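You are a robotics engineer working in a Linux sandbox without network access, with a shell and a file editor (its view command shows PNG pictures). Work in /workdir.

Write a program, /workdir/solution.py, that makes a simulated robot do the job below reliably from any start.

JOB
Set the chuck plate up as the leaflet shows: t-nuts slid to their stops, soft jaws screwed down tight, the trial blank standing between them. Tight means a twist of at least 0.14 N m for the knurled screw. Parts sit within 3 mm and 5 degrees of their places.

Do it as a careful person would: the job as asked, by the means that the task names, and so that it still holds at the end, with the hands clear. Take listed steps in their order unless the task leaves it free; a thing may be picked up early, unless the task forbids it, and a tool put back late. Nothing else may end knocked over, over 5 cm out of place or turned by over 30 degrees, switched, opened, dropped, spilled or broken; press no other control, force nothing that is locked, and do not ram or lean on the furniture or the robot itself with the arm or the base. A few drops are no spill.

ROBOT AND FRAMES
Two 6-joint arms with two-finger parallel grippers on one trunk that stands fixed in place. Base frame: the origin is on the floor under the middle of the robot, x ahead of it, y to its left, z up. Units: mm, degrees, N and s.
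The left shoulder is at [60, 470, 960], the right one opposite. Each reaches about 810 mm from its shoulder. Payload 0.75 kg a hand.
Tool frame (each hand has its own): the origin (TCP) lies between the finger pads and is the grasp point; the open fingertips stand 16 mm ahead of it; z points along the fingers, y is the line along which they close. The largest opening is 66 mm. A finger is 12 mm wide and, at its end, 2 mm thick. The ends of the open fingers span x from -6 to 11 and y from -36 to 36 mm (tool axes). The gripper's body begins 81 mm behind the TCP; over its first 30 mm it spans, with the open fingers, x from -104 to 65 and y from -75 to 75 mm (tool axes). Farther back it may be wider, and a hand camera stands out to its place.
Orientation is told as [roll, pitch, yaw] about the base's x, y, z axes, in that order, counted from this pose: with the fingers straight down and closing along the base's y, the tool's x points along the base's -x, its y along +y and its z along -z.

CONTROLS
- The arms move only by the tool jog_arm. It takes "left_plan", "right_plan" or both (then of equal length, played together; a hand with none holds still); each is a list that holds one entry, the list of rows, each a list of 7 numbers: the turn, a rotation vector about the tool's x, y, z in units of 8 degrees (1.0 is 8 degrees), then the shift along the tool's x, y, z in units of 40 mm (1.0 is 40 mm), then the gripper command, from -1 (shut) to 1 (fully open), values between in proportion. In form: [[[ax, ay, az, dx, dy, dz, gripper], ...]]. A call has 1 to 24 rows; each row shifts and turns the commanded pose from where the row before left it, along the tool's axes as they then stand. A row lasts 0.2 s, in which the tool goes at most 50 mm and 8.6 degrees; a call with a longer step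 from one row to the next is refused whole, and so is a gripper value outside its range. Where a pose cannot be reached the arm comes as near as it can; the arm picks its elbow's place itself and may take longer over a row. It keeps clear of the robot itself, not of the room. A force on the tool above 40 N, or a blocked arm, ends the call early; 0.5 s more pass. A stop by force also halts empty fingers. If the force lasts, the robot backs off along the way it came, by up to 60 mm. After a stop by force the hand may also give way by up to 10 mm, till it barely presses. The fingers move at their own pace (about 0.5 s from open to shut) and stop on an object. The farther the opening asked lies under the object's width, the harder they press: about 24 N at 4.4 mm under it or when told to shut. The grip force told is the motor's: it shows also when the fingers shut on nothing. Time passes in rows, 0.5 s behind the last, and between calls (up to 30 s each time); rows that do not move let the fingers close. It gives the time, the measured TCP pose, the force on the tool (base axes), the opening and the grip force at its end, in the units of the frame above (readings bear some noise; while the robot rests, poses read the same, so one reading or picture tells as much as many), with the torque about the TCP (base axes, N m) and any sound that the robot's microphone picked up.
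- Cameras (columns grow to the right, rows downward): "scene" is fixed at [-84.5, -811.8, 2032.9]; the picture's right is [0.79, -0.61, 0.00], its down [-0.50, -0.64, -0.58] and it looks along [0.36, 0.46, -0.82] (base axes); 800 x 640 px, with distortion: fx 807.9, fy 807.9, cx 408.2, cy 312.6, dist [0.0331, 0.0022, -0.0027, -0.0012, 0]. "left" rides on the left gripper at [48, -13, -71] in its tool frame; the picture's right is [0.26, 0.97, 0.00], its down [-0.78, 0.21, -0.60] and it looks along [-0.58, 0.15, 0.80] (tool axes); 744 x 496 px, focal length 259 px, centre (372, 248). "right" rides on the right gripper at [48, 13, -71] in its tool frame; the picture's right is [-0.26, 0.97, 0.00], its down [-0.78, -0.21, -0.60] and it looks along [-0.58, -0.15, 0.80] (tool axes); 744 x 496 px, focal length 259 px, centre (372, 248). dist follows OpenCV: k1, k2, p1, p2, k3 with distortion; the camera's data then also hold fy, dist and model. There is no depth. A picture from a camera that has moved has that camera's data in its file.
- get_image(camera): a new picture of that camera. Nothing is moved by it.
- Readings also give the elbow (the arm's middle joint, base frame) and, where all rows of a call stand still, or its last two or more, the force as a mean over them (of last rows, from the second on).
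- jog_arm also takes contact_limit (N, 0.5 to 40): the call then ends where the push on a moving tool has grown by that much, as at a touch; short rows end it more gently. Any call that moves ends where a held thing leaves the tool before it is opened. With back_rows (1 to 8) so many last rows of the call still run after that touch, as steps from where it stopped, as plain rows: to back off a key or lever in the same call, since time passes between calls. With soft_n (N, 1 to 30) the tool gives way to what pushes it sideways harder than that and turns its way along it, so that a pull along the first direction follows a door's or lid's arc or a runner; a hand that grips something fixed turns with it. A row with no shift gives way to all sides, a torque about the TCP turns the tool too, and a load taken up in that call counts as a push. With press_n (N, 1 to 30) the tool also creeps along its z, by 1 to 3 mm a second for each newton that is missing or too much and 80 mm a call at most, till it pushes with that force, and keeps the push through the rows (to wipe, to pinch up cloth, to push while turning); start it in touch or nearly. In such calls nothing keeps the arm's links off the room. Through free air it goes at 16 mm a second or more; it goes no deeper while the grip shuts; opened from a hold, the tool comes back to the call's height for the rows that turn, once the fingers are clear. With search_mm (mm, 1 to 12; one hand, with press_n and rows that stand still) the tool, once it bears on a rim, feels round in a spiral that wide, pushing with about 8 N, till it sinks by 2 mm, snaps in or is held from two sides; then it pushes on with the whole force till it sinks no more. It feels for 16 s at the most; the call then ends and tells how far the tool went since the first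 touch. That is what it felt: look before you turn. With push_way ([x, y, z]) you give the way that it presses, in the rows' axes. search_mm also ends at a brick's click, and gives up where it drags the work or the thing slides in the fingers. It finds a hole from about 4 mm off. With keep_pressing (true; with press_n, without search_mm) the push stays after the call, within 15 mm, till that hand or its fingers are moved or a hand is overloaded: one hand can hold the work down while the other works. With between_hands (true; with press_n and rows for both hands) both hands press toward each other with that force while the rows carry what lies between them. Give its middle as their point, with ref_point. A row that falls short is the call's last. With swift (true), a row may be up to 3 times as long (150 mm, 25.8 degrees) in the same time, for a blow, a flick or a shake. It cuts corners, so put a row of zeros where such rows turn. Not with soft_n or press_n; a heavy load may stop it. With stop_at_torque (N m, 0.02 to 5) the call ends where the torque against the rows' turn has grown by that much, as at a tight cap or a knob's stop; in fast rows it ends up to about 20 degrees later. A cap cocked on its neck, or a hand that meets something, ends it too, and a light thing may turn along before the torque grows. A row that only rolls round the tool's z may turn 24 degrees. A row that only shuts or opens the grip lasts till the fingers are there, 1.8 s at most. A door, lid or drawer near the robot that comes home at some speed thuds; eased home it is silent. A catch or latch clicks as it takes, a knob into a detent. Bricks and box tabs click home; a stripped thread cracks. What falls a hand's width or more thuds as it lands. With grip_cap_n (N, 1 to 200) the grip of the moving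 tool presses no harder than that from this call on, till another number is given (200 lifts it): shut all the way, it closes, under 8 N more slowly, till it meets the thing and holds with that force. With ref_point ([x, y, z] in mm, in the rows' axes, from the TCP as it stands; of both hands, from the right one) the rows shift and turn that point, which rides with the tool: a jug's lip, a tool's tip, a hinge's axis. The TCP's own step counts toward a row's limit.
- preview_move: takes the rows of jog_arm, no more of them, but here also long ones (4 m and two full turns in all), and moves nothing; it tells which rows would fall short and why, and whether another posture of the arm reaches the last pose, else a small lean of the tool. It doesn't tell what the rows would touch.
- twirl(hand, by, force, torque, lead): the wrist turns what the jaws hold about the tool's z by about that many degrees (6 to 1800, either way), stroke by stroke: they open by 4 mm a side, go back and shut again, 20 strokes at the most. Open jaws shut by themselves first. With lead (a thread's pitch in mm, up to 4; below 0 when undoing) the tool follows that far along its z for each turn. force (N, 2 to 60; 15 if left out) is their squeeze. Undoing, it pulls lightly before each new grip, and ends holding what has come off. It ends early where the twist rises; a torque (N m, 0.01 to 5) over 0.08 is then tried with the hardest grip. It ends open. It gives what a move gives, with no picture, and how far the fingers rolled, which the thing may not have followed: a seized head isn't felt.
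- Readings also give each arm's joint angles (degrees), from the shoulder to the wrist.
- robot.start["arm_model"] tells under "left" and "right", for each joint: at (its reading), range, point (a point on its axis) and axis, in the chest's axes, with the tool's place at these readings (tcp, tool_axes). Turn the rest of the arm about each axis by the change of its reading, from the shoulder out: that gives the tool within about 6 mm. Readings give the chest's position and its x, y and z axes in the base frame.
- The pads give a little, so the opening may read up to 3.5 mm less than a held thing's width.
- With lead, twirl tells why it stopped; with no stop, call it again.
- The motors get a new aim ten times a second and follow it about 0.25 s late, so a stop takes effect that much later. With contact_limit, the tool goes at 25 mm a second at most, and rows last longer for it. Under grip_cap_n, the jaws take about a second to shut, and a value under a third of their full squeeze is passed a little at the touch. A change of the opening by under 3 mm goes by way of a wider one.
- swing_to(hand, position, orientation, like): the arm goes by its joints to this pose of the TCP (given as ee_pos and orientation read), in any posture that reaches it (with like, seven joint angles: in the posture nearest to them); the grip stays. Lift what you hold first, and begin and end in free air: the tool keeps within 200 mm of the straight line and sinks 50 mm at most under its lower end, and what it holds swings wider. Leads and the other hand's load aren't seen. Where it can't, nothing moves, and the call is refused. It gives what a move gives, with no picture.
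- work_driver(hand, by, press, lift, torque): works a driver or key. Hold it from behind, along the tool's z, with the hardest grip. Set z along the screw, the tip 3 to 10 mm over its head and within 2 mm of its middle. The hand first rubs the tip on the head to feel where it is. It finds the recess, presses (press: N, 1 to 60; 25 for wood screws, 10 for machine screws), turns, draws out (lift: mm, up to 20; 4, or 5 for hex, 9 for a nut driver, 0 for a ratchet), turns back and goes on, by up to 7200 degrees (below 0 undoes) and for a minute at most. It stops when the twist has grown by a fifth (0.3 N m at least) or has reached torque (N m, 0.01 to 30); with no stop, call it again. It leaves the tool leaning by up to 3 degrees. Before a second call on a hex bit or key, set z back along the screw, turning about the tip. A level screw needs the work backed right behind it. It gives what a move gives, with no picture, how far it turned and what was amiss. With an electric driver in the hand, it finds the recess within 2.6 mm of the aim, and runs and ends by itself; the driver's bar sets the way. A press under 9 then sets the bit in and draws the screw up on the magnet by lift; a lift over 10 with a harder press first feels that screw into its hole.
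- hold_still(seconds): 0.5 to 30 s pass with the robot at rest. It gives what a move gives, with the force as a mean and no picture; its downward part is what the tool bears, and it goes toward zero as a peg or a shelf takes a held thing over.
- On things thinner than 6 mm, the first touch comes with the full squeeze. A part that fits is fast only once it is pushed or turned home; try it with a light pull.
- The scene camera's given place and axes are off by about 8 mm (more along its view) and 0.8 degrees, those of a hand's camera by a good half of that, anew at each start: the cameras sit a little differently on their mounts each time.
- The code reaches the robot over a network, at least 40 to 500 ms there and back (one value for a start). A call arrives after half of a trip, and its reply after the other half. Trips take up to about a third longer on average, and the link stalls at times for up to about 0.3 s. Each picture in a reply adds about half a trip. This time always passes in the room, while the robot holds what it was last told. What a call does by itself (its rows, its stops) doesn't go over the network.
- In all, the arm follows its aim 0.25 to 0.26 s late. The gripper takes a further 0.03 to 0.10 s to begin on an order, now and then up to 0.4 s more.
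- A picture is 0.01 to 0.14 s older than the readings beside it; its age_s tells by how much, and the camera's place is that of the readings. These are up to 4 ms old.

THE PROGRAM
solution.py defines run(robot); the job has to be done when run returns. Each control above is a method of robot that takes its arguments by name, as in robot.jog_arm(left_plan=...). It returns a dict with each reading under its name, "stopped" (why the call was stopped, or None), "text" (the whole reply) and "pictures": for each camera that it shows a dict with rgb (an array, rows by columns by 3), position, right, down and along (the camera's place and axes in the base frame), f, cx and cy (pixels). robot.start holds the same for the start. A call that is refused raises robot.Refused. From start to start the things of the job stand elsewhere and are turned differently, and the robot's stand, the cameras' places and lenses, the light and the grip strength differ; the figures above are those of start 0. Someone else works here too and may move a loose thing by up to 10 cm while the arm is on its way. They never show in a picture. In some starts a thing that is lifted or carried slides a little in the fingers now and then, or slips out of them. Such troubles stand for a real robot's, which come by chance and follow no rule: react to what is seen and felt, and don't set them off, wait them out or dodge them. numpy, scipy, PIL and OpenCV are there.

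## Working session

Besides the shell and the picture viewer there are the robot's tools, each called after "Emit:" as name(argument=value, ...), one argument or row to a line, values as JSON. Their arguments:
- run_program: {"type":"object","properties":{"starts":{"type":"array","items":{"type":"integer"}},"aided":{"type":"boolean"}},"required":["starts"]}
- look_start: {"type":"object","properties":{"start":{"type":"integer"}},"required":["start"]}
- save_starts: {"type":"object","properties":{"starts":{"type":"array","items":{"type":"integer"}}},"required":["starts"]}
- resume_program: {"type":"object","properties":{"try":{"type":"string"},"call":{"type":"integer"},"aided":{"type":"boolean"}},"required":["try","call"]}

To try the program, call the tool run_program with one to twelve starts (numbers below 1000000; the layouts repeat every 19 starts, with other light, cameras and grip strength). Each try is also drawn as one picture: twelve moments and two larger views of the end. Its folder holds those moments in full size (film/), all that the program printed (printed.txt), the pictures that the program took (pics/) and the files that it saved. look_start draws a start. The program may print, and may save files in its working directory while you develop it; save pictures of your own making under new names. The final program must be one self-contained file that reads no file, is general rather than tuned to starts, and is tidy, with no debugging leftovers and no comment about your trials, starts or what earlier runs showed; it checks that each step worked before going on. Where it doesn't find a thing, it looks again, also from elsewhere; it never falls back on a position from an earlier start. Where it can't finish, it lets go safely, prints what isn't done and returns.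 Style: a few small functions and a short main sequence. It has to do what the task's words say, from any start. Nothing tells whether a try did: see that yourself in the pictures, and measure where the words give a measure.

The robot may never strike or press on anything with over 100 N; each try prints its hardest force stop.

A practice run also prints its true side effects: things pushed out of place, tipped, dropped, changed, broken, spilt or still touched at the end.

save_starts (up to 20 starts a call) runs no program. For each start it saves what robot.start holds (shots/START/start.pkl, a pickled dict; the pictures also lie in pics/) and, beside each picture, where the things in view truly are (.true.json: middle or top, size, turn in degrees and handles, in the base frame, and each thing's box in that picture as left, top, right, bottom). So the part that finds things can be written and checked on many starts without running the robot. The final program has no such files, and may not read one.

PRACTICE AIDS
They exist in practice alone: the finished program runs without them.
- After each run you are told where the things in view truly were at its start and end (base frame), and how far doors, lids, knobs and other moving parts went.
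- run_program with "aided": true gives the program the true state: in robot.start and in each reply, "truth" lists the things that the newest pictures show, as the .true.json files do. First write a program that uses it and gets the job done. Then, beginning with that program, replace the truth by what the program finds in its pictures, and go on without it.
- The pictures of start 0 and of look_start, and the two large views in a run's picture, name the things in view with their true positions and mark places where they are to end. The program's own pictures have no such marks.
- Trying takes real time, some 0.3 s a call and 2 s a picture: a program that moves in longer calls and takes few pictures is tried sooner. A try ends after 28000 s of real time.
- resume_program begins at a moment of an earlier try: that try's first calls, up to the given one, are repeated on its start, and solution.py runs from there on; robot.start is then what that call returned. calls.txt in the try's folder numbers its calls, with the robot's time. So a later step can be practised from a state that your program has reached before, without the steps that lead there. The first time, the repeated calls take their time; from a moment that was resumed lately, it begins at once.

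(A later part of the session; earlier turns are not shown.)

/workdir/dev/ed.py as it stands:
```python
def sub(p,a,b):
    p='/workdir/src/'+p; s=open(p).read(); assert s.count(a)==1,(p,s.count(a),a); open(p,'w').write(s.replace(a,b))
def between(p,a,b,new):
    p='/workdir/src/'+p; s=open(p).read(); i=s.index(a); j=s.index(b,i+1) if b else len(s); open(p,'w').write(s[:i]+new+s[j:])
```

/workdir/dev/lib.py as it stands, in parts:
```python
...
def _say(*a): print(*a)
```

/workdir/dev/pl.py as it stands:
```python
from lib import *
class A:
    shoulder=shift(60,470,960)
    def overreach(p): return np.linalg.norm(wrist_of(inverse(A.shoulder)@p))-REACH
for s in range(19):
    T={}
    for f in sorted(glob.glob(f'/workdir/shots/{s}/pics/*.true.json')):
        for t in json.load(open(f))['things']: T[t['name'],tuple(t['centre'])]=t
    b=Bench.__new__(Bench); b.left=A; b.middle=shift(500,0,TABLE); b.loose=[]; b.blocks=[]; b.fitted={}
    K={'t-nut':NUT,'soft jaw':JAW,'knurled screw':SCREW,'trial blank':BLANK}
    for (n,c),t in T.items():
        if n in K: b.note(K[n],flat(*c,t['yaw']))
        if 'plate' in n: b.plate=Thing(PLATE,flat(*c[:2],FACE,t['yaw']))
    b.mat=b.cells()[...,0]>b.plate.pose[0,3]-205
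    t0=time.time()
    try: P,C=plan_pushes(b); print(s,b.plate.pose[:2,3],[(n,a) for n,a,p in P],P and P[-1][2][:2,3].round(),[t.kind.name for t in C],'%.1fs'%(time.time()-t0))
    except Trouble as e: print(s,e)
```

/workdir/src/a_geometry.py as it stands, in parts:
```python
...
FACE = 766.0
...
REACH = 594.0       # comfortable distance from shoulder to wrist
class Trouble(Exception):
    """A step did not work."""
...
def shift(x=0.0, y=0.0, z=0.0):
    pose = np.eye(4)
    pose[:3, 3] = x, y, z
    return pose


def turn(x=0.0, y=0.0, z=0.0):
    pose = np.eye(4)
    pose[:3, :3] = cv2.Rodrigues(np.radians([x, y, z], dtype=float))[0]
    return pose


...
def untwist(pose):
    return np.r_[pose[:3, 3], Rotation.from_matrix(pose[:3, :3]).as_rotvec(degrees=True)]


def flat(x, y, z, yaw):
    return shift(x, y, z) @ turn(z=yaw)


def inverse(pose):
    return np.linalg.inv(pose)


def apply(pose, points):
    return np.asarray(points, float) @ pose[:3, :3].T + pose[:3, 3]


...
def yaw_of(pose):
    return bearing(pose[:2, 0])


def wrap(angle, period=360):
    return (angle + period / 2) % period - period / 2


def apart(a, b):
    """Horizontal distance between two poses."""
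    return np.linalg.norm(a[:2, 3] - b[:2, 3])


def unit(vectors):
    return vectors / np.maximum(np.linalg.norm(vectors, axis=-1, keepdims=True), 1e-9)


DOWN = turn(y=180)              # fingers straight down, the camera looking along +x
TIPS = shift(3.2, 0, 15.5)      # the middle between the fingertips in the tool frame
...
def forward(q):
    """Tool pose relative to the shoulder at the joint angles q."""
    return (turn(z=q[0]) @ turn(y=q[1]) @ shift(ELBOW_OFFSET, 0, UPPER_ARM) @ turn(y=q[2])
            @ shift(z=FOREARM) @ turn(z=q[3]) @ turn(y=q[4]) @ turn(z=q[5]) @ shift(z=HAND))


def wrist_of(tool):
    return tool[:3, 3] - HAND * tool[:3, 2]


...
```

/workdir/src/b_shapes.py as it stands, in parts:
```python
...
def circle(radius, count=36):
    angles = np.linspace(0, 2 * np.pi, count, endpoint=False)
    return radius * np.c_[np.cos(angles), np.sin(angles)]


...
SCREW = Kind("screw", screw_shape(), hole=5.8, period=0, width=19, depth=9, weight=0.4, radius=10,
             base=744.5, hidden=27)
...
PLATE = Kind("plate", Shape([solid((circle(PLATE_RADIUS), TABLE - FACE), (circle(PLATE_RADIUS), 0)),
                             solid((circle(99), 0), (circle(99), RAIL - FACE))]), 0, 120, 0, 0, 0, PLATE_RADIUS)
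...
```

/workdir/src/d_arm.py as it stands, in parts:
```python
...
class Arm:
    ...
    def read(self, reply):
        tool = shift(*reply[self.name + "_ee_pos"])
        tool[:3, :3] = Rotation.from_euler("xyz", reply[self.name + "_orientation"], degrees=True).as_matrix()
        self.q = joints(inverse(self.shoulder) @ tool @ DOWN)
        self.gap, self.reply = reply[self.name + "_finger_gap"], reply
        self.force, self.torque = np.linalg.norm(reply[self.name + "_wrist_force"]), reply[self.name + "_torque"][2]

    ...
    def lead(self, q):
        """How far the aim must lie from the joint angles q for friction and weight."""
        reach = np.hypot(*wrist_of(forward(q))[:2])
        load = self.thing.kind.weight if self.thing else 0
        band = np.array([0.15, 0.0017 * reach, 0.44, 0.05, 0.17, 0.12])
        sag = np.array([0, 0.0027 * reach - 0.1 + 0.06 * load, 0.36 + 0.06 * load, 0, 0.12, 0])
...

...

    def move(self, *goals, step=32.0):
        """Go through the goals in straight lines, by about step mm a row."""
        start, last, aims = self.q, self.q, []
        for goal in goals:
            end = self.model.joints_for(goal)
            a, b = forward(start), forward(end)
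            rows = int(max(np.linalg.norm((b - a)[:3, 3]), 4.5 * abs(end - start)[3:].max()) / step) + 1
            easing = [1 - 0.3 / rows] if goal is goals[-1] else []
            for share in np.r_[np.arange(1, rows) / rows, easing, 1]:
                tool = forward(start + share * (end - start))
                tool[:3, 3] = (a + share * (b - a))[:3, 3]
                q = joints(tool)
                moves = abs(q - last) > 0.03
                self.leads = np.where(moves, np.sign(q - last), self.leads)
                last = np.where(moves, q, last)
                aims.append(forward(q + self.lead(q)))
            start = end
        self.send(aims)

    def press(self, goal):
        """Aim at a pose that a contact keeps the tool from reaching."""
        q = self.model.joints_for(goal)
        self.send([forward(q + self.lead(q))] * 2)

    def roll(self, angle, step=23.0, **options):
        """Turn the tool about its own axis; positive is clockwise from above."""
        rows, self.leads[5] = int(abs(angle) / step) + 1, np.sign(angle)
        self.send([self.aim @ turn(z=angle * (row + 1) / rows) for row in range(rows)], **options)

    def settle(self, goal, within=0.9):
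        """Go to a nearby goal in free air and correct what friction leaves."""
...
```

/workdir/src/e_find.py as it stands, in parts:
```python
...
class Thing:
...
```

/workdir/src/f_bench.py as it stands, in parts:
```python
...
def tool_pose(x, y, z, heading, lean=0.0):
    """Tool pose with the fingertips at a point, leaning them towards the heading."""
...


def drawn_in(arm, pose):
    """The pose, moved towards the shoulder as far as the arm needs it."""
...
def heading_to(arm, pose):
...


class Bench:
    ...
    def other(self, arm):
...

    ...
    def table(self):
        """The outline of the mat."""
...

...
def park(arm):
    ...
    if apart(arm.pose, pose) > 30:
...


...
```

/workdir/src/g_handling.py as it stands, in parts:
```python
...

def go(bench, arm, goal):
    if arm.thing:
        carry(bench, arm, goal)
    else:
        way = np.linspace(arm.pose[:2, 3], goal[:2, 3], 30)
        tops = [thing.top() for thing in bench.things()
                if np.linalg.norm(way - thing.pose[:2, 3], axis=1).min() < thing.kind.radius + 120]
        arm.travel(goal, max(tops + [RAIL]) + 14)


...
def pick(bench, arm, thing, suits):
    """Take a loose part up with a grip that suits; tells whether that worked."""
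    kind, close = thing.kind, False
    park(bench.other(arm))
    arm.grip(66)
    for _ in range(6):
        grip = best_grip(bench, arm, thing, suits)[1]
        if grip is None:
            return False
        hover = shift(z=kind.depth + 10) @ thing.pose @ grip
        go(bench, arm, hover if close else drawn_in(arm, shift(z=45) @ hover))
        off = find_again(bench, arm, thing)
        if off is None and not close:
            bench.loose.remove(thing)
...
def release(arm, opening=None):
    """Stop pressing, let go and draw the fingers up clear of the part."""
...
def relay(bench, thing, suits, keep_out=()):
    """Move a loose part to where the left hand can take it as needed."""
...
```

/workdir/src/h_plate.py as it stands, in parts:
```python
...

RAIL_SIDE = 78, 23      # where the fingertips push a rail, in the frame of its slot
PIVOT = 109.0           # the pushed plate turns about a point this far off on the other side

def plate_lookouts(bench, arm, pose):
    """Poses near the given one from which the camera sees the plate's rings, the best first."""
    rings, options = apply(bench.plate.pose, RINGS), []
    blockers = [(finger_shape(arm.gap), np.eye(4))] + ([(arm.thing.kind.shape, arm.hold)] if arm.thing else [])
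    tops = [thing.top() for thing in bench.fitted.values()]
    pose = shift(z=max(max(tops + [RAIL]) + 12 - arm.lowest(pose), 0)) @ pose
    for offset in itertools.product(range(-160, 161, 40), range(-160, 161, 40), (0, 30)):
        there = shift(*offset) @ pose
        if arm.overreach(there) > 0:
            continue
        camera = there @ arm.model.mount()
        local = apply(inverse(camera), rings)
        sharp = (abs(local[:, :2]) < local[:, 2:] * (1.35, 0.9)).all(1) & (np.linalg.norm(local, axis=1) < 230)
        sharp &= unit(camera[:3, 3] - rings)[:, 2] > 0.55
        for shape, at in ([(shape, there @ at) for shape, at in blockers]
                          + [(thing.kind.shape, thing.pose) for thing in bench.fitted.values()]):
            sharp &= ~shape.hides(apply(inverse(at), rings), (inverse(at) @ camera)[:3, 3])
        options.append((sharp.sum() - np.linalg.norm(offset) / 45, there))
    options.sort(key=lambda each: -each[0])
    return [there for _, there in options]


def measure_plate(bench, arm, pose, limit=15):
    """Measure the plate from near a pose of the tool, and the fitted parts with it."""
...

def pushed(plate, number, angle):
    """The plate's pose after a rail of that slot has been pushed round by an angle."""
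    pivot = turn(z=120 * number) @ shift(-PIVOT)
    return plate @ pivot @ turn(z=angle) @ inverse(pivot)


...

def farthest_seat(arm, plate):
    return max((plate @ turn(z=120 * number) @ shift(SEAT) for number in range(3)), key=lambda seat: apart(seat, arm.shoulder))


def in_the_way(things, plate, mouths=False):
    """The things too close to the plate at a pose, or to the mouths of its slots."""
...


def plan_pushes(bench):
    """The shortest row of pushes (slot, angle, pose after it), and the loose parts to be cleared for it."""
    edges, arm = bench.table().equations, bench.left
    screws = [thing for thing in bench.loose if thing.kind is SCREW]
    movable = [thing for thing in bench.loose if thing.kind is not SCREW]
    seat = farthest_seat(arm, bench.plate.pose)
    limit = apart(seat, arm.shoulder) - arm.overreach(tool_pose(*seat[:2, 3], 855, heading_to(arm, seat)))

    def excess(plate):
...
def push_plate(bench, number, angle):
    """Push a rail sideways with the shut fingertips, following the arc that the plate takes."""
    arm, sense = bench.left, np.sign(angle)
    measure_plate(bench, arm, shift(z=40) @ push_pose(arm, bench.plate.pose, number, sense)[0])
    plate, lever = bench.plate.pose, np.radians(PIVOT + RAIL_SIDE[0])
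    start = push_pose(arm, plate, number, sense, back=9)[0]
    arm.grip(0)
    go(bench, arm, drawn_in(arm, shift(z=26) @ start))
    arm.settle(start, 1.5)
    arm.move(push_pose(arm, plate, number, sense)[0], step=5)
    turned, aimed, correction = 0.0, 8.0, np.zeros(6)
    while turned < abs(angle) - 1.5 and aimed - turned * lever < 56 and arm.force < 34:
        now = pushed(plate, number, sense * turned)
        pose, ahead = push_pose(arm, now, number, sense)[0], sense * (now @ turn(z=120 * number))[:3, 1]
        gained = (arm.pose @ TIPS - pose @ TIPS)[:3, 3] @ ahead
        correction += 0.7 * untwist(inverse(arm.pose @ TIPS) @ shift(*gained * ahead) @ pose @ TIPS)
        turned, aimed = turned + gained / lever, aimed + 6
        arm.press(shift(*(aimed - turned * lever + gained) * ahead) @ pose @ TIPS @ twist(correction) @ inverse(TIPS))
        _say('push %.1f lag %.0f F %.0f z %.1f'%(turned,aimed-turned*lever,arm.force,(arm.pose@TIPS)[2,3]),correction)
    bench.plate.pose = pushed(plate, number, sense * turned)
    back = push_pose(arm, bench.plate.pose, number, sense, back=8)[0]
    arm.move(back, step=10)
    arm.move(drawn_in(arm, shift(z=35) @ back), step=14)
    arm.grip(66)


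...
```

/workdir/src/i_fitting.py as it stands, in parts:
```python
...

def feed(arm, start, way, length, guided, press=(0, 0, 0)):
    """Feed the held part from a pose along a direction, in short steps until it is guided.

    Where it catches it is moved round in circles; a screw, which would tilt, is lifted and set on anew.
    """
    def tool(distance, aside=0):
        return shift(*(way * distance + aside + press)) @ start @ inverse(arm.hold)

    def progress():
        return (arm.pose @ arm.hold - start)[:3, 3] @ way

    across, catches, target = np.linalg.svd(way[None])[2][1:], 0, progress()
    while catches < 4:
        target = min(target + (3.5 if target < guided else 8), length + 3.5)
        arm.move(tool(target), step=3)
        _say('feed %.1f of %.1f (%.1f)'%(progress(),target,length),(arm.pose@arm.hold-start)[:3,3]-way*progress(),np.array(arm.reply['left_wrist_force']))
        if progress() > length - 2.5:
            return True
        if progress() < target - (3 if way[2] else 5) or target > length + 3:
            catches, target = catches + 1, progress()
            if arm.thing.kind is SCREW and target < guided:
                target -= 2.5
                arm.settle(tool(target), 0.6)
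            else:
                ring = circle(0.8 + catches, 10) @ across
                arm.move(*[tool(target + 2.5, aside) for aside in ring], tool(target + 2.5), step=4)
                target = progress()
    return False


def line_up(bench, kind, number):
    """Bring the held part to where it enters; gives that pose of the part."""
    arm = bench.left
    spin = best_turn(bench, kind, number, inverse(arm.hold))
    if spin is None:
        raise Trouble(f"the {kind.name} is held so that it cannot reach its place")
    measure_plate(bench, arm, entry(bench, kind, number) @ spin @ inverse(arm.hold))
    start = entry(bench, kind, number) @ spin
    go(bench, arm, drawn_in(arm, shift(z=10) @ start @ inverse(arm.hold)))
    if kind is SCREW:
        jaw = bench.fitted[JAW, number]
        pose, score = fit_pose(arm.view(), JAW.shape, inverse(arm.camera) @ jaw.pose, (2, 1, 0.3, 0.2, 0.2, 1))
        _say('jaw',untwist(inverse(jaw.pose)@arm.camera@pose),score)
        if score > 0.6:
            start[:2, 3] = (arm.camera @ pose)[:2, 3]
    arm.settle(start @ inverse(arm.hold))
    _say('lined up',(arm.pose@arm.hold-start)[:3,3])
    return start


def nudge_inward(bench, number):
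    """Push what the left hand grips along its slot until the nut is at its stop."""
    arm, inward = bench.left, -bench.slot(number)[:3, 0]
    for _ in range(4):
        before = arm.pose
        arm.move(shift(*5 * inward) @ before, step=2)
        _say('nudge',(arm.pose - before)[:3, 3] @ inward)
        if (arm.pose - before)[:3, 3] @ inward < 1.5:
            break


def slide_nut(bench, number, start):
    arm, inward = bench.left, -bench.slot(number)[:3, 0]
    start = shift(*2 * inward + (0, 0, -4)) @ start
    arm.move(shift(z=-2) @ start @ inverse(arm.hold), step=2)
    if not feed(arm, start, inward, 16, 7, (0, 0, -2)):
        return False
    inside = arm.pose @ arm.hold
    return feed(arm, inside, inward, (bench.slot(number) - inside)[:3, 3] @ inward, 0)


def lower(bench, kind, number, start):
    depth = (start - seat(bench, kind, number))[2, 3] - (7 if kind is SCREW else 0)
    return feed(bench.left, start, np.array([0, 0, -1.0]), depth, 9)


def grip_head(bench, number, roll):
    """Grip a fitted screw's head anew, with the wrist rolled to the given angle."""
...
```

View /workdir/v/m.jpg

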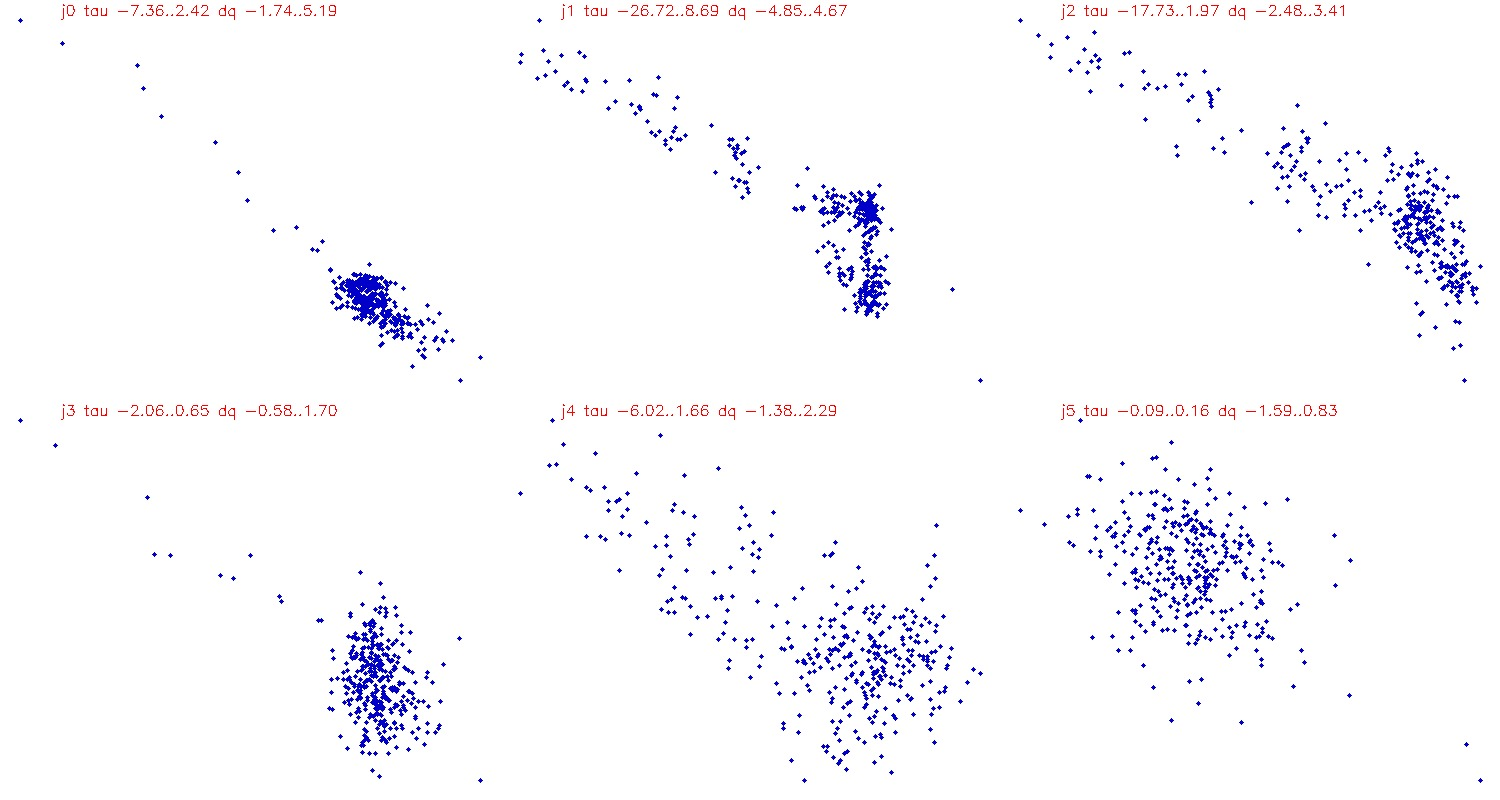

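```bash
cd /workdir/dev && python3 - <<'E'
from ed import *
sub('a_geometry.py','''def wrist_of(tool):''','''def give(q, force):
    """How far the soft joints give way when the fingertips exert a force."""
    travels = [(forward(q + step) @ TIPS - forward(q) @ TIPS)[:3, 3] for step in np.eye(6)]
    return SOFTNESS * np.degrees(np.dot(travels, force)) / 1000


def wrist_of(tool):''')
sub('a_geometry.py','''199.7
''','''199.7
SOFTNESS = np.array([0.7, 0.21, 0.2, 0.7, 0.34, 0])     # degrees per N m
''')
sub('d_arm.py','''    def move(self, *goals, step=32.0):
        """Go through the goals in straight lines, by about step mm a row."""''','''    def move(self, *goals, step=32.0, force=None):
        """Go through the goals in straight lines, by about step mm a row, against what needs that force."""''')
sub('d_arm.py','''aims.append(forward(q + self.lead(q)))''','''aims.append(forward(q + self.lead(q) + (0 if force is None else give(q, force))))''')
between('d_arm.py','    def press(self','    def roll(','')
sub('d_arm.py','''self.force, self.torque = np.linalg.norm(reply[self.name + "_wrist_force"]), reply[self.name + "_torque"][2]''','''self.force, self.torque = np.array(reply[self.name + "_wrist_force"]), reply[self.name + "_torque"][2]''')
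sub('g_handling.py','''def go(bench, arm, goal):
''','''def go(bench, arm, goal):
    park(bench.other(arm))
''')
sub('g_handling.py','''    park(bench.other(arm))
    arm.grip(66)
    for _ in range(6):''','''    arm.grip(66)
    for _ in range(6):''')
between('h_plate.py','RAIL_SIDE =','def plate_lookouts','''RAIL_GRIP = 80, 15      # where the fingers take a rail, in the frame of its slot
GYRATION = 92.0         # how far from its middle the plate's friction acts


''')
between('h_plate.py','def pushed(','def farthest_seat','''def dragged(plate, point, step):
    """The plate's pose after a point on it has been dragged by a short step."""
    lever = (point - plate[:3, 3]) * LEVEL
    angle = np.degrees(np.cross(lever, step)[2] / (GYRATION ** 2 + lever @ lever))
    return shift(*point + step * LEVEL) @ turn(z=angle) @ shift(*-point) @ plate


def pull_on(arm, plate, grip, aside):
    """The direction of a pull that is this angle off the line to the shoulder, and the plate's pose 5 mm on."""
    point = (plate @ grip @ TIPS)[:3, 3]
    way = apply(turn(z=aside), unit((arm.shoulder[:3, 3] - point) * LEVEL))
    lever = (point - plate[:3, 3]) * LEVEL
    return way, dragged(plate, point, 5 * (way + np.cross(np.cross(lever, way), lever) / GYRATION ** 2))


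def rail_grip(arm, plate, number):
    """The tool's pose in the plate's frame on a slot's nearer rail, leaning only as far as reach demands."""
    slot = plate @ turn(z=120 * number)
    side = np.sign((inverse(slot) @ arm.shoulder)[1, 3])
    spot = slot @ shift(RAIL_GRIP[0], side * RAIL_GRIP[1])
    away = heading_to(arm, spot)
    lean = np.degrees(np.arcsin(np.clip((apart(spot, arm.shoulder) + 6 - REACH) / 215, 0, 1)))
    pose = flat(*spot[:2, 3], FACE + 3 + 0.22 * lean, away) @ turn(y=-lean) @ turn(z=wrap(yaw_of(spot) - away, 180))
    return inverse(plate) @ pose @ DOWN @ inverse(TIPS), lean


''')
between('h_plate.py','def plan_pushes(',None,'''def pulls_from(bench, plate):
    """The pulls on a rail that the plate allows at a pose: cost, slot, angle aside and the poses on the way."""
    edges = bench.table().equations
    for number, aside in itertools.product(range(3), (0, -17, 17)):
        grip, lean = rail_grip(bench.left, plate, number)
        poses = [plate]
        while lean < 30 and len(poses) < 24:
            way, after = pull_on(bench.left, poses[-1], grip, aside)
            inside = -(edges[:, :2] @ after[:2, 3] + edges[:, 2]).max()
            if abs(way @ (after @ turn(z=120 * number))[:3, 0]) > 0.64 or inside < 70 or in_the_way(bench.blocks, after):
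                break
            poses = poses + [after]
            if len(poses) % 2 == 0:
                yield 1 + len(poses) / 30 + abs(aside) / 30 + (lean / 22) ** 3 + max(100 - inside, 0) / 30, number, aside, poses


def plan_pulls(bench):
    """The easiest row of pulls that brings the plate within reach, and the loose parts to be cleared for it."""
    arm = bench.left
    screws = [thing for thing in bench.loose if thing.kind is SCREW]
    movable = [thing for thing in bench.loose if thing.kind is not SCREW]
    seat = farthest_seat(arm, bench.plate.pose)
    limit = apart(seat, arm.shoulder) - arm.overreach(tool_pose(*seat[:2, 3], 855, heading_to(arm, seat)))

    def excess(plate):
        return apart(farthest_seat(arm, plate), arm.shoulder) - limit

    plans, finished = [(0.0, [], bench.plate.pose, set())], []
    for _ in range(6):
        longer = []
        for cost, pulls, plate, cleared in plans:
            if excess(plate) < (-9 if pulls else -2) and not in_the_way(screws, plate, True):
                cleared = cleared | (in_the_way(movable, plate, True) - in_the_way(movable, plate))
                finished.append((cost + len(cleared), pulls, cleared))
                continue
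            for more, number, aside, poses in pulls_from(bench, plate):
                swept = set().union(*(in_the_way(movable, pose) for pose in poses[1::2]))
                longer.append((cost + more, pulls + [(number, aside, poses)], poses[-1], cleared | swept))
        plans = sorted(longer, key=lambda plan: plan[0] + len(plan[3]) + max(excess(plan[2]) + 9, 0) / 25)[:25]
    if not finished:
        raise Trouble("there is no way to bring the plate within reach")
    return min(finished, key=lambda plan: plan[0])[1:]


def pull_plate(bench, number, aside, distance):
    """Take a rail and draw the plate along, with no more force than it needs."""
    arm, plate = bench.left, bench.plate
    measure_plate(bench, arm, shift(z=40) @ plate.pose @ rail_grip(arm, plate.pose, number)[0])
    grip, start, force = rail_grip(arm, plate.pose, number)[0], plate.pose, 16.0
    arm.grip(27)
    go(bench, arm, drawn_in(arm, shift(z=30) @ start @ grip))
    arm.settle(shift(z=19) @ start @ grip, 1.2)
    arm.settle(start @ grip, 1.5)
    arm.grip(0)
    _say('rail gap',arm.gap,untwist(inverse(start@grip)@arm.pose),'lean',rail_grip(arm, plate.pose, number)[1])
    while 9 < arm.gap < 25 and apart(plate.pose, start) < distance - 2 and force < 34:
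        way, after = pull_on(arm, plate.pose, grip, aside)
        arm.move(after @ grip, step=6, force=force * way + (0, 0, -4))
        before, point = plate.pose, (plate.pose @ grip @ TIPS)[:3, 3]
        plate.pose = dragged(before, point, (arm.pose @ TIPS)[:3, 3] - point)
        force += np.clip(4 - apart(plate.pose, before), -2, 3)
        _say('pull %.1f next F %.0f gap %.1f z %.1f'%(apart(plate.pose,start),force,arm.gap,(arm.pose@TIPS)[2,3]),arm.force,untwist(inverse(plate.pose@grip)@arm.pose)[3:])
    release(arm, 27)
    arm.grip(66)


def bring_plate_near(bench):
    """Slide the plate until the left hand stands upright over all three screws, clearing its way first."""
    arm = bench.left
    for _ in range(16):
        pulls, cleared = plan_pulls(bench)
        _say('PLAN',[(n,a,p[-1][:2,3].round()) for n,a,p in pulls],[(t.kind.name,t.pose[:2,3].round()) for t in cleared])
        if cleared:
            nearest = min(cleared, key=lambda thing: apart(thing.pose, bench.plate.pose))
            relay(bench, nearest, lambda grip: True, [Thing(PLATE, poses[-1]) for _, _, poses in pulls])
        elif pulls:
            number, aside, poses = pulls[0]
            pull_plate(bench, number, aside, apart(poses[0], poses[-1]))
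            measure_plate(bench, arm, tool_pose(*bench.plate.pose[:2, 3], 830, heading_to(arm, bench.plate.pose), 10), 35)
        else:
            return
    raise Trouble("the plate could not be brought within reach")


''')
sub('a_geometry.py','''DOWN = turn''','''LEVEL = np.array([1.0, 1.0, 0.0])
DOWN = turn''')
between('i_fitting.py','def feed(','def line_up','''def feed(arm, start, way, length, guided=0, press=(0, 0, 0)):
    """Feed the held part from a pose along a direction, in short steps until it is guided.

    Where it catches it is moved round in circles; a screw, which would tilt, is lifted and set on anew.
    """
    def tool(distance, aside=0):
        return shift(*(way * distance + aside)) @ start @ inverse(arm.hold)

    def progress():
        return (arm.pose @ arm.hold - start)[:3, 3] @ way

    across, catches, force = np.linalg.svd(way[None])[2][1:], 0, 0.0
    while catches < 4:
        before = progress()
        target = min(before + (3.5 if before < guided else 8), length + 2)
        arm.move(tool(target), step=3, force=force * way + press)
        _say('feed %.1f of %.1f (%.1f) F %.1f'%(progress(),target,length,force),(arm.pose@arm.hold-start)[:3,3]-way*progress(),arm.force)
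        if progress() > length - 2.5:
            return True
        if progress() > before + 1.2:
            continue
        if force < (1 if way[2] else 6):
            force += 2.0
            continue
        catches, force, target = catches + 1, 0.0 if way[2] else 2.0, progress()
        if arm.thing.kind is SCREW and target < guided:
            arm.settle(tool(target - 2.5), 0.6)
        else:
            ring = circle(0.8 + catches, 10) @ across
            arm.move(*[tool(target + 2.5, aside) for aside in ring], tool(target + 2.5), step=4, force=force * way)
    return False


''')
between('i_fitting.py','def nudge_inward(','def lower(','''def nudge_inward(bench, number):
    """Push what the left hand grips along its slot until the nut is at its stop."""
    arm, inward = bench.left, -bench.slot(number)[:3, 0]
    for _ in range(4):
        before = arm.pose
        arm.move(shift(*2 * inward) @ before, step=1, force=6 * inward)
        _say('nudge',(arm.pose - before)[:3, 3] @ inward,arm.force)
        if (arm.pose - before)[:3, 3] @ inward < 1.5:
            break


def slide_nut(bench, number, start):
    """Set the nut on the plate's face and slide it into its slot; if it sticks, draw it out again."""
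    arm, inward = bench.left, -bench.slot(number)[:3, 0]
    start = shift(*2 * inward + (0, 0, -4)) @ start
    arm.move(shift(z=-2) @ start @ inverse(arm.hold), step=2)
    if feed(arm, shift(z=-1.5) @ start, inward, 16, 7):
        inside = arm.pose @ arm.hold
        if feed(arm, inside, inward, (bench.slot(number) - inside)[:3, 3] @ inward):
            return True
    inside = arm.pose @ arm.hold
    if not feed(arm, inside, -inward, (inside - start)[:3, 3] @ inward + 5):
        raise Trouble("the t-nut is stuck in its slot")
    return False


''')
s=open('pl.py').read()
s=s.replace("plan_pushes","plan_pulls").replace("[(n,a) for n,a,p in P],P and P[-1][2][:2,3].round()","[(n,a,5*len(p)-5,round(rail_grip(A,p[0],n)[1])) for n,a,p in P],P and P[-1][2][-1][:2,3].round()")
open('pl.py','w').write(s)
E
python3 pl.py; ./mk.sh
```

```text
0 [555.  20.] [(2, 0, 55, 14), (0, 0, 45, 0), (2, 0, 25, 0), (2, 0, 35, 0)] [432. 123.] ['t-nut'] 3.1s
1 [536. 123.] [(2, 0, 85, 0)] [473. 181.] ['t-nut'] 1.1s
2 [458.  85.] [(2, 0, 55, 0)] [414. 119.] [] 1.3s
3 [447. 160.] [] [] [] 0.0s
4 [492.  -9.] [(1, 0, 55, 6), (2, -17, 85, 0)] [421. 108.] [] 2.4s
5 [453.  91.] [(1, 0, 45, 0)] [417. 118.] [] 0.7s
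6 [503.  58.] [(0, 0, 105, 6)] [418. 121.] ['t-nut'] 1.5s
7 [455.  70.] [(2, 0, 55, 0)] [412. 105.] [] 1.2s
8 [555.  70.] [(2, 0, 75, 7), (0, 0, 55, 0)] [454. 151.] [] 2.7s
9 [555. 170.] [(2, 0, 75, 0)] [486. 202.] ['t-nut'] 1.8s
10 [510.  33.] [(2, 0, 75, 6), (1, 0, 45, 0)] [425. 118.] [] 1.7s
11 [455.  20.] [(2, 0, 55, 0), (0, 0, 45, 0)] [389.  95.] [] 1.4s
12 [455.  70.] [(2, 0, 55, 0)] [412. 105.] [] 1.7s
13 [461. 103.] [(1, 17, 45, 0)] [419. 119.] [] 1.1s
14 [541. 147.] [(1, 0, 75, 0)] [483. 196.] [] 1.2s
15 [505.  70.] [(2, 0, 45, 0), (0, 0, 45, 0)] [438. 130.] ['t-nut'] 1.3s
16 [441. 106.] [] [] [] 0.0s
17 [405.  20.] [(2, 17, 65, 0)] [349.  54.] ['t-nut'] 1.3s
18 [555. 120.] [(2, 0, 45, 0), (2, 17, 55, 0)] [462. 156.] ['t-nut'] 1.8s
```

Emit:
run_program(
  starts=[0,4,8,22],
  aided=true,
)

```text
start 0: the program ran to its end; ended at 170 s after 97 calls; force stops 0; side effects: cj chuck is still touched; picture: runs/017_start0/film.png
truly, at the start (base frame, mm): bare chuck plate middle [555.0, 20.0, 761.0], turned 180.0 degrees; t-nut middle [430.0, 416.0, 754.0], turned -29.0 degrees; soft jaw middle [491.0, -179.0, 757.0], turned 159.0 degrees; t-nut middle [429.0, 338.0, 754.0], turned -36.0 degrees; soft jaw middle [576.0, -259.0, 757.0], turned -142.0 degrees; t-nut middle [420.0, 166.0, 754.0], turned -92.0 degrees; soft jaw middle [475.0, -273.0, 757.0], turned -161.0 degrees; trial blank middle [586.0, -147.0, 777.0], turned 58.0 degrees; knurled screw middle [563.0, 333.0, 765.0], turned -124.0 degrees; knurled screw middle [535.0, 291.0, 765.0], turned -124.0 degrees; knurled screw middle [508.0, 249.0, 765.0], turned -124.0 degrees; screw holder middle [535.0, 291.0, 751.0], turned -124.0 degrees
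truly, at the end (base frame, mm): bare chuck plate middle [519.0, 39.0, 761.0], turned -158.0 degrees; t-nut middle [430.0, 416.0, 754.0], turned -29.0 degrees; soft jaw middle [491.0, -179.0, 757.0], turned 159.0 degrees; t-nut middle [429.0, 338.0, 754.0], turned -36.0 degrees; soft jaw middle [576.0, -259.0, 757.0], turned -142.0 degrees; t-nut middle [397.0, 270.0, 754.0], turned -91.0 degrees; soft jaw middle [475.0, -273.0, 757.0], turned -161.0 degrees; trial blank middle [586.0, -147.0, 777.0], turned 58.0 degrees; knurled screw middle [563.0, 333.0, 765.0], turned -124.0 degrees; screw holder middle [535.0, 291.0, 751.0], turned -124.0 degrees; leaflet middle [859.0, 64.0, 873.0], turned -98.0 degrees
]))
    ~~~~~~~~~~^^^^^^^^^^^^^^^^^^^^^^^^^^^^^^^^^^^^^^^^^^^^^^^^^^
  File "solution.py", line 1279, in pull_plate
    arm.move(after @ grip, step=6, force=force * way + (0, 0, -4))
    ~~~~~~~~^^^^^^^^^^^^^^^^^^^^^^^^^^^^^^^^^^^^^^^^^^^^^^^^^^^^^^
  File "solution.py", line 548, in move
    self.send(aims)
    ~~~~~~~~~^^^^^^
  File "solution.py", line 526, in send
    raise Stopped(f"the {self.name} arm: {reply['stopped'] or 'the part left the fingers'}")
<run_path>.Stopped: the left arm: stopped in row 4 (left hand): the held thing left the tool; the commanded pose is now the measured one

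start 4: the program ran to its end; ended at 548 s after 426 calls; force stops 0; side effects: none; picture: runs/017_start4/film.png
truly, at the start (base frame, mm): bare chuck plate middle [492.0, -9.0, 761.0], turned -59.0 degrees; t-nut middle [422.0, 395.0, 754.0], turned 28.0 degrees; soft jaw middle [496.0, -245.0, 757.0], turned 13.0 degrees; t-nut middle [429.0, 322.0, 754.0], turned -5.0 degrees; soft jaw middle [333.0, -244.0, 757.0], turned -178.0 degrees; t-nut middle [357.0, 239.0, 754.0], turned -84.0 degrees; soft jaw middle [342.0, -312.0, 757.0], turned -168.0 degrees; trial blank middle [604.0, -257.0, 777.0], turned -19.0 degrees; knurled screw middle [596.0, 281.0, 765.0], turned -117.0 degrees; knurled screw middle [574.0, 237.0, 765.0], turned -117.0 degrees; knurled screw middle [551.0, 192.0, 765.0], turned -117.0 degrees; screw holder middle [574.0, 237.0, 751.0], turned -117.0 degrees
truly, at the end (base frame, mm): bare chuck plate middle [454.0, 30.0, 761.0], turned -34.0 degrees; t-nut middle [422.0, 395.0, 754.0], turned 28.0 degrees; soft jaw middle [496.0, -245.0, 757.0], turned 13.0 degrees; t-nut middle [429.0, 322.0, 754.0], turned -5.0 degrees; soft jaw middle [333.0, -244.0, 757.0], turned -178.0 degrees; t-nut middle [357.0, 239.0, 754.0], turned -84.0 degrees; soft jaw middle [342.0, -312.0, 757.0], turned -168.0 degrees; trial blank middle [604.0, -257.0, 777.0], turned -19.0 degrees; knurled screw middle [596.0, 281.0, 765.0], turned -117.0 degrees; knurled screw middle [574.0, 237.0, 765.0], turned -117.0 degrees; knurled screw middle [551.0, 192.0, 765.0], turned -117.0 degrees; screw holder middle [574.0, 237.0, 751.0], turned -117.0 degrees; leaflet middle [799.0, 1.0, 873.0], turned -79.0 degrees
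Traceback (most recent call last):
  File "solution.py", line 1554, in run
    try: _run(_R)
         ~~~~^^^^
  File "solution.py", line 1521, in run
    bring_plate_near(bench)
    ~~~~~~~~~~~~~~~~^^^^^^^
  File "solution.py", line 1303, in bring_plate_near
    raise Trouble("the plate could not be brought within reach")
<run_path>.Trouble: the plate could not be brought within reach

start 8: the program ran to its end; ended at 721 s after 501 calls; force stops 0; side effects: none; picture: runs/017_start8/film.png
truly, at the start (base frame, mm): bare chuck plate middle [555.0, 70.0, 761.0], turned 180.0 degrees; t-nut middle [400.0, 438.0, 754.0], turned -2.0 degrees; soft jaw middle [414.0, -99.0, 757.0], turned -156.0 degrees; t-nut middle [414.0, 348.0, 754.0], turned 2.0 degrees; soft jaw middle [569.0, -268.0, 757.0], turned -159.0 degrees; t-nut middle [521.0, 336.0, 754.0], turned -52.0 degrees; soft jaw middle [396.0, -207.0, 757.0], turned 174.0 degrees; trial blank middle [583.0, -96.0, 777.0], turned 6.0 degrees; knurled screw middle [651.0, 359.0, 765.0], turned -119.0 degrees; knurled screw middle [627.0, 315.0, 765.0], turned -119.0 degrees; knurled screw middle [602.0, 272.0, 765.0], turned -119.0 degrees; screw holder middle [627.0, 315.0, 751.0], turned -119.0 degrees
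truly, at the end (base frame, mm): bare chuck plate middle [497.0, 112.0, 761.0], turned -145.0 degrees; t-nut middle [400.0, 438.0, 754.0], turned -2.0 degrees; soft jaw middle [414.0, -99.0, 757.0], turned -156.0 degrees; t-nut middle [414.0, 348.0, 754.0], turned 2.0 degrees; soft jaw middle [569.0, -268.0, 757.0], turned -159.0 degrees; t-nut middle [521.0, 336.0, 754.0], turned -52.0 degrees; soft jaw middle [396.0, -207.0, 757.0], turned 174.0 degrees; trial blank middle [583.0, -96.0, 777.0], turned 6.0 degrees; knurled screw middle [651.0, 359.0, 765.0], turned -119.0 degrees; knurled screw middle [627.0, 315.0, 765.0], turned -119.0 degrees; knurled screw middle [602.0, 272.0, 765.0], turned -119.0 degrees; screw holder middle [627.0, 315.0, 751.0], turned -119.0 degrees; leaflet middle [829.0, -28.0, 873.0], turned -92.0 degrees
Traceback (most recent call last):
  File "solution.py", line 1554, in run
    try: _run(_R)
         ~~~~^^^^
  File "solution.py", line 1521, in run
    bring_plate_near(bench)
    ~~~~~~~~~~~~~~~~^^^^^^^
  File "solution.py", line 1303, in bring_plate_near
    raise Trouble("the plate could not be brought within reach")
<run_path>.Trouble: the plate could not be brought within reach

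start 22: the program ran to its end; ended at 433 s after 270 calls; force stops 8, the hardest at 48 N; side effects: cj jaw1 is still touched; picture: runs/017_start22/film.png
truly, at the start (base frame, mm): bare chuck plate middle [447.0, 160.0, 761.0], turned -17.0 degrees; t-nut middle [341.0, 447.0, 754.0], turned -48.0 degrees; soft jaw middle [395.0, -26.0, 757.0], turned 157.0 degrees; t-nut middle [346.0, 385.0, 754.0], turned -30.0 degrees; soft jaw middle [401.0, -152.0, 757.0], turned -154.0 degrees; t-nut middle [406.0, 391.0, 754.0], turned -9.0 degrees; soft jaw middle [337.0, -276.0, 757.0], turned 145.0 degrees; trial blank middle [506.0, -34.0, 777.0], turned 77.0 degrees; knurled screw middle [491.0, 450.0, 765.0], turned -90.0 degrees; knurled screw middle [491.0, 400.0, 765.0], turned -90.0 degrees; knurled screw middle [492.0, 350.0, 765.0], turned -90.0 degrees; screw holder middle [491.0, 400.0, 751.0], turned -90.0 degrees; leaflet middle [753.0, 219.0, 873.0], turned -76.0 degrees
truly, at the end (base frame, mm): bare chuck plate middle [447.0, 160.0, 761.0], turned -17.0 degrees; t-nut middle [399.0, 115.0, 780.0], turned -137.0 degrees; soft jaw middle [505.0, 143.0, 799.0], turned -17.0 degrees; t-nut middle [432.0, 224.0, 780.0], turned -77.0 degrees; soft jaw middle [413.0, -242.0, 757.0], turned -157.0 degrees; t-nut middle [510.0, 141.0, 780.0], turned -17.0 degrees; soft jaw middle [337.0, -276.0, 757.0], turned 145.0 degrees; trial blank middle [506.0, -34.0, 777.0], turned 77.0 degrees; knurled screw middle [491.0, 450.0, 765.0], turned -90.0 degrees; knurled screw middle [491.0, 400.0, 765.0], turned -90.0 degrees; knurled screw middle [492.0, 350.0, 765.0], turned -90.0 degrees; screw holder middle [491.0, 400.0, 751.0],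 turned -90.0 degrees
Traceback (most recent call last):
  File "solution.py", line 1554, in run
    try: _run(_R)
         ~~~~^^^^
  File "solution.py", line 1524, in run
    fit(bench, kind, number)
    ~~~^^^^^^^^^^^^^^^^^^^^^
  File "solution.py", line 1501, in fit
    else: raise Trouble('no fit')
          ^^^^^^^^^^^^^^^^^^^^^^^
<run_path>.Trouble: no fit
```

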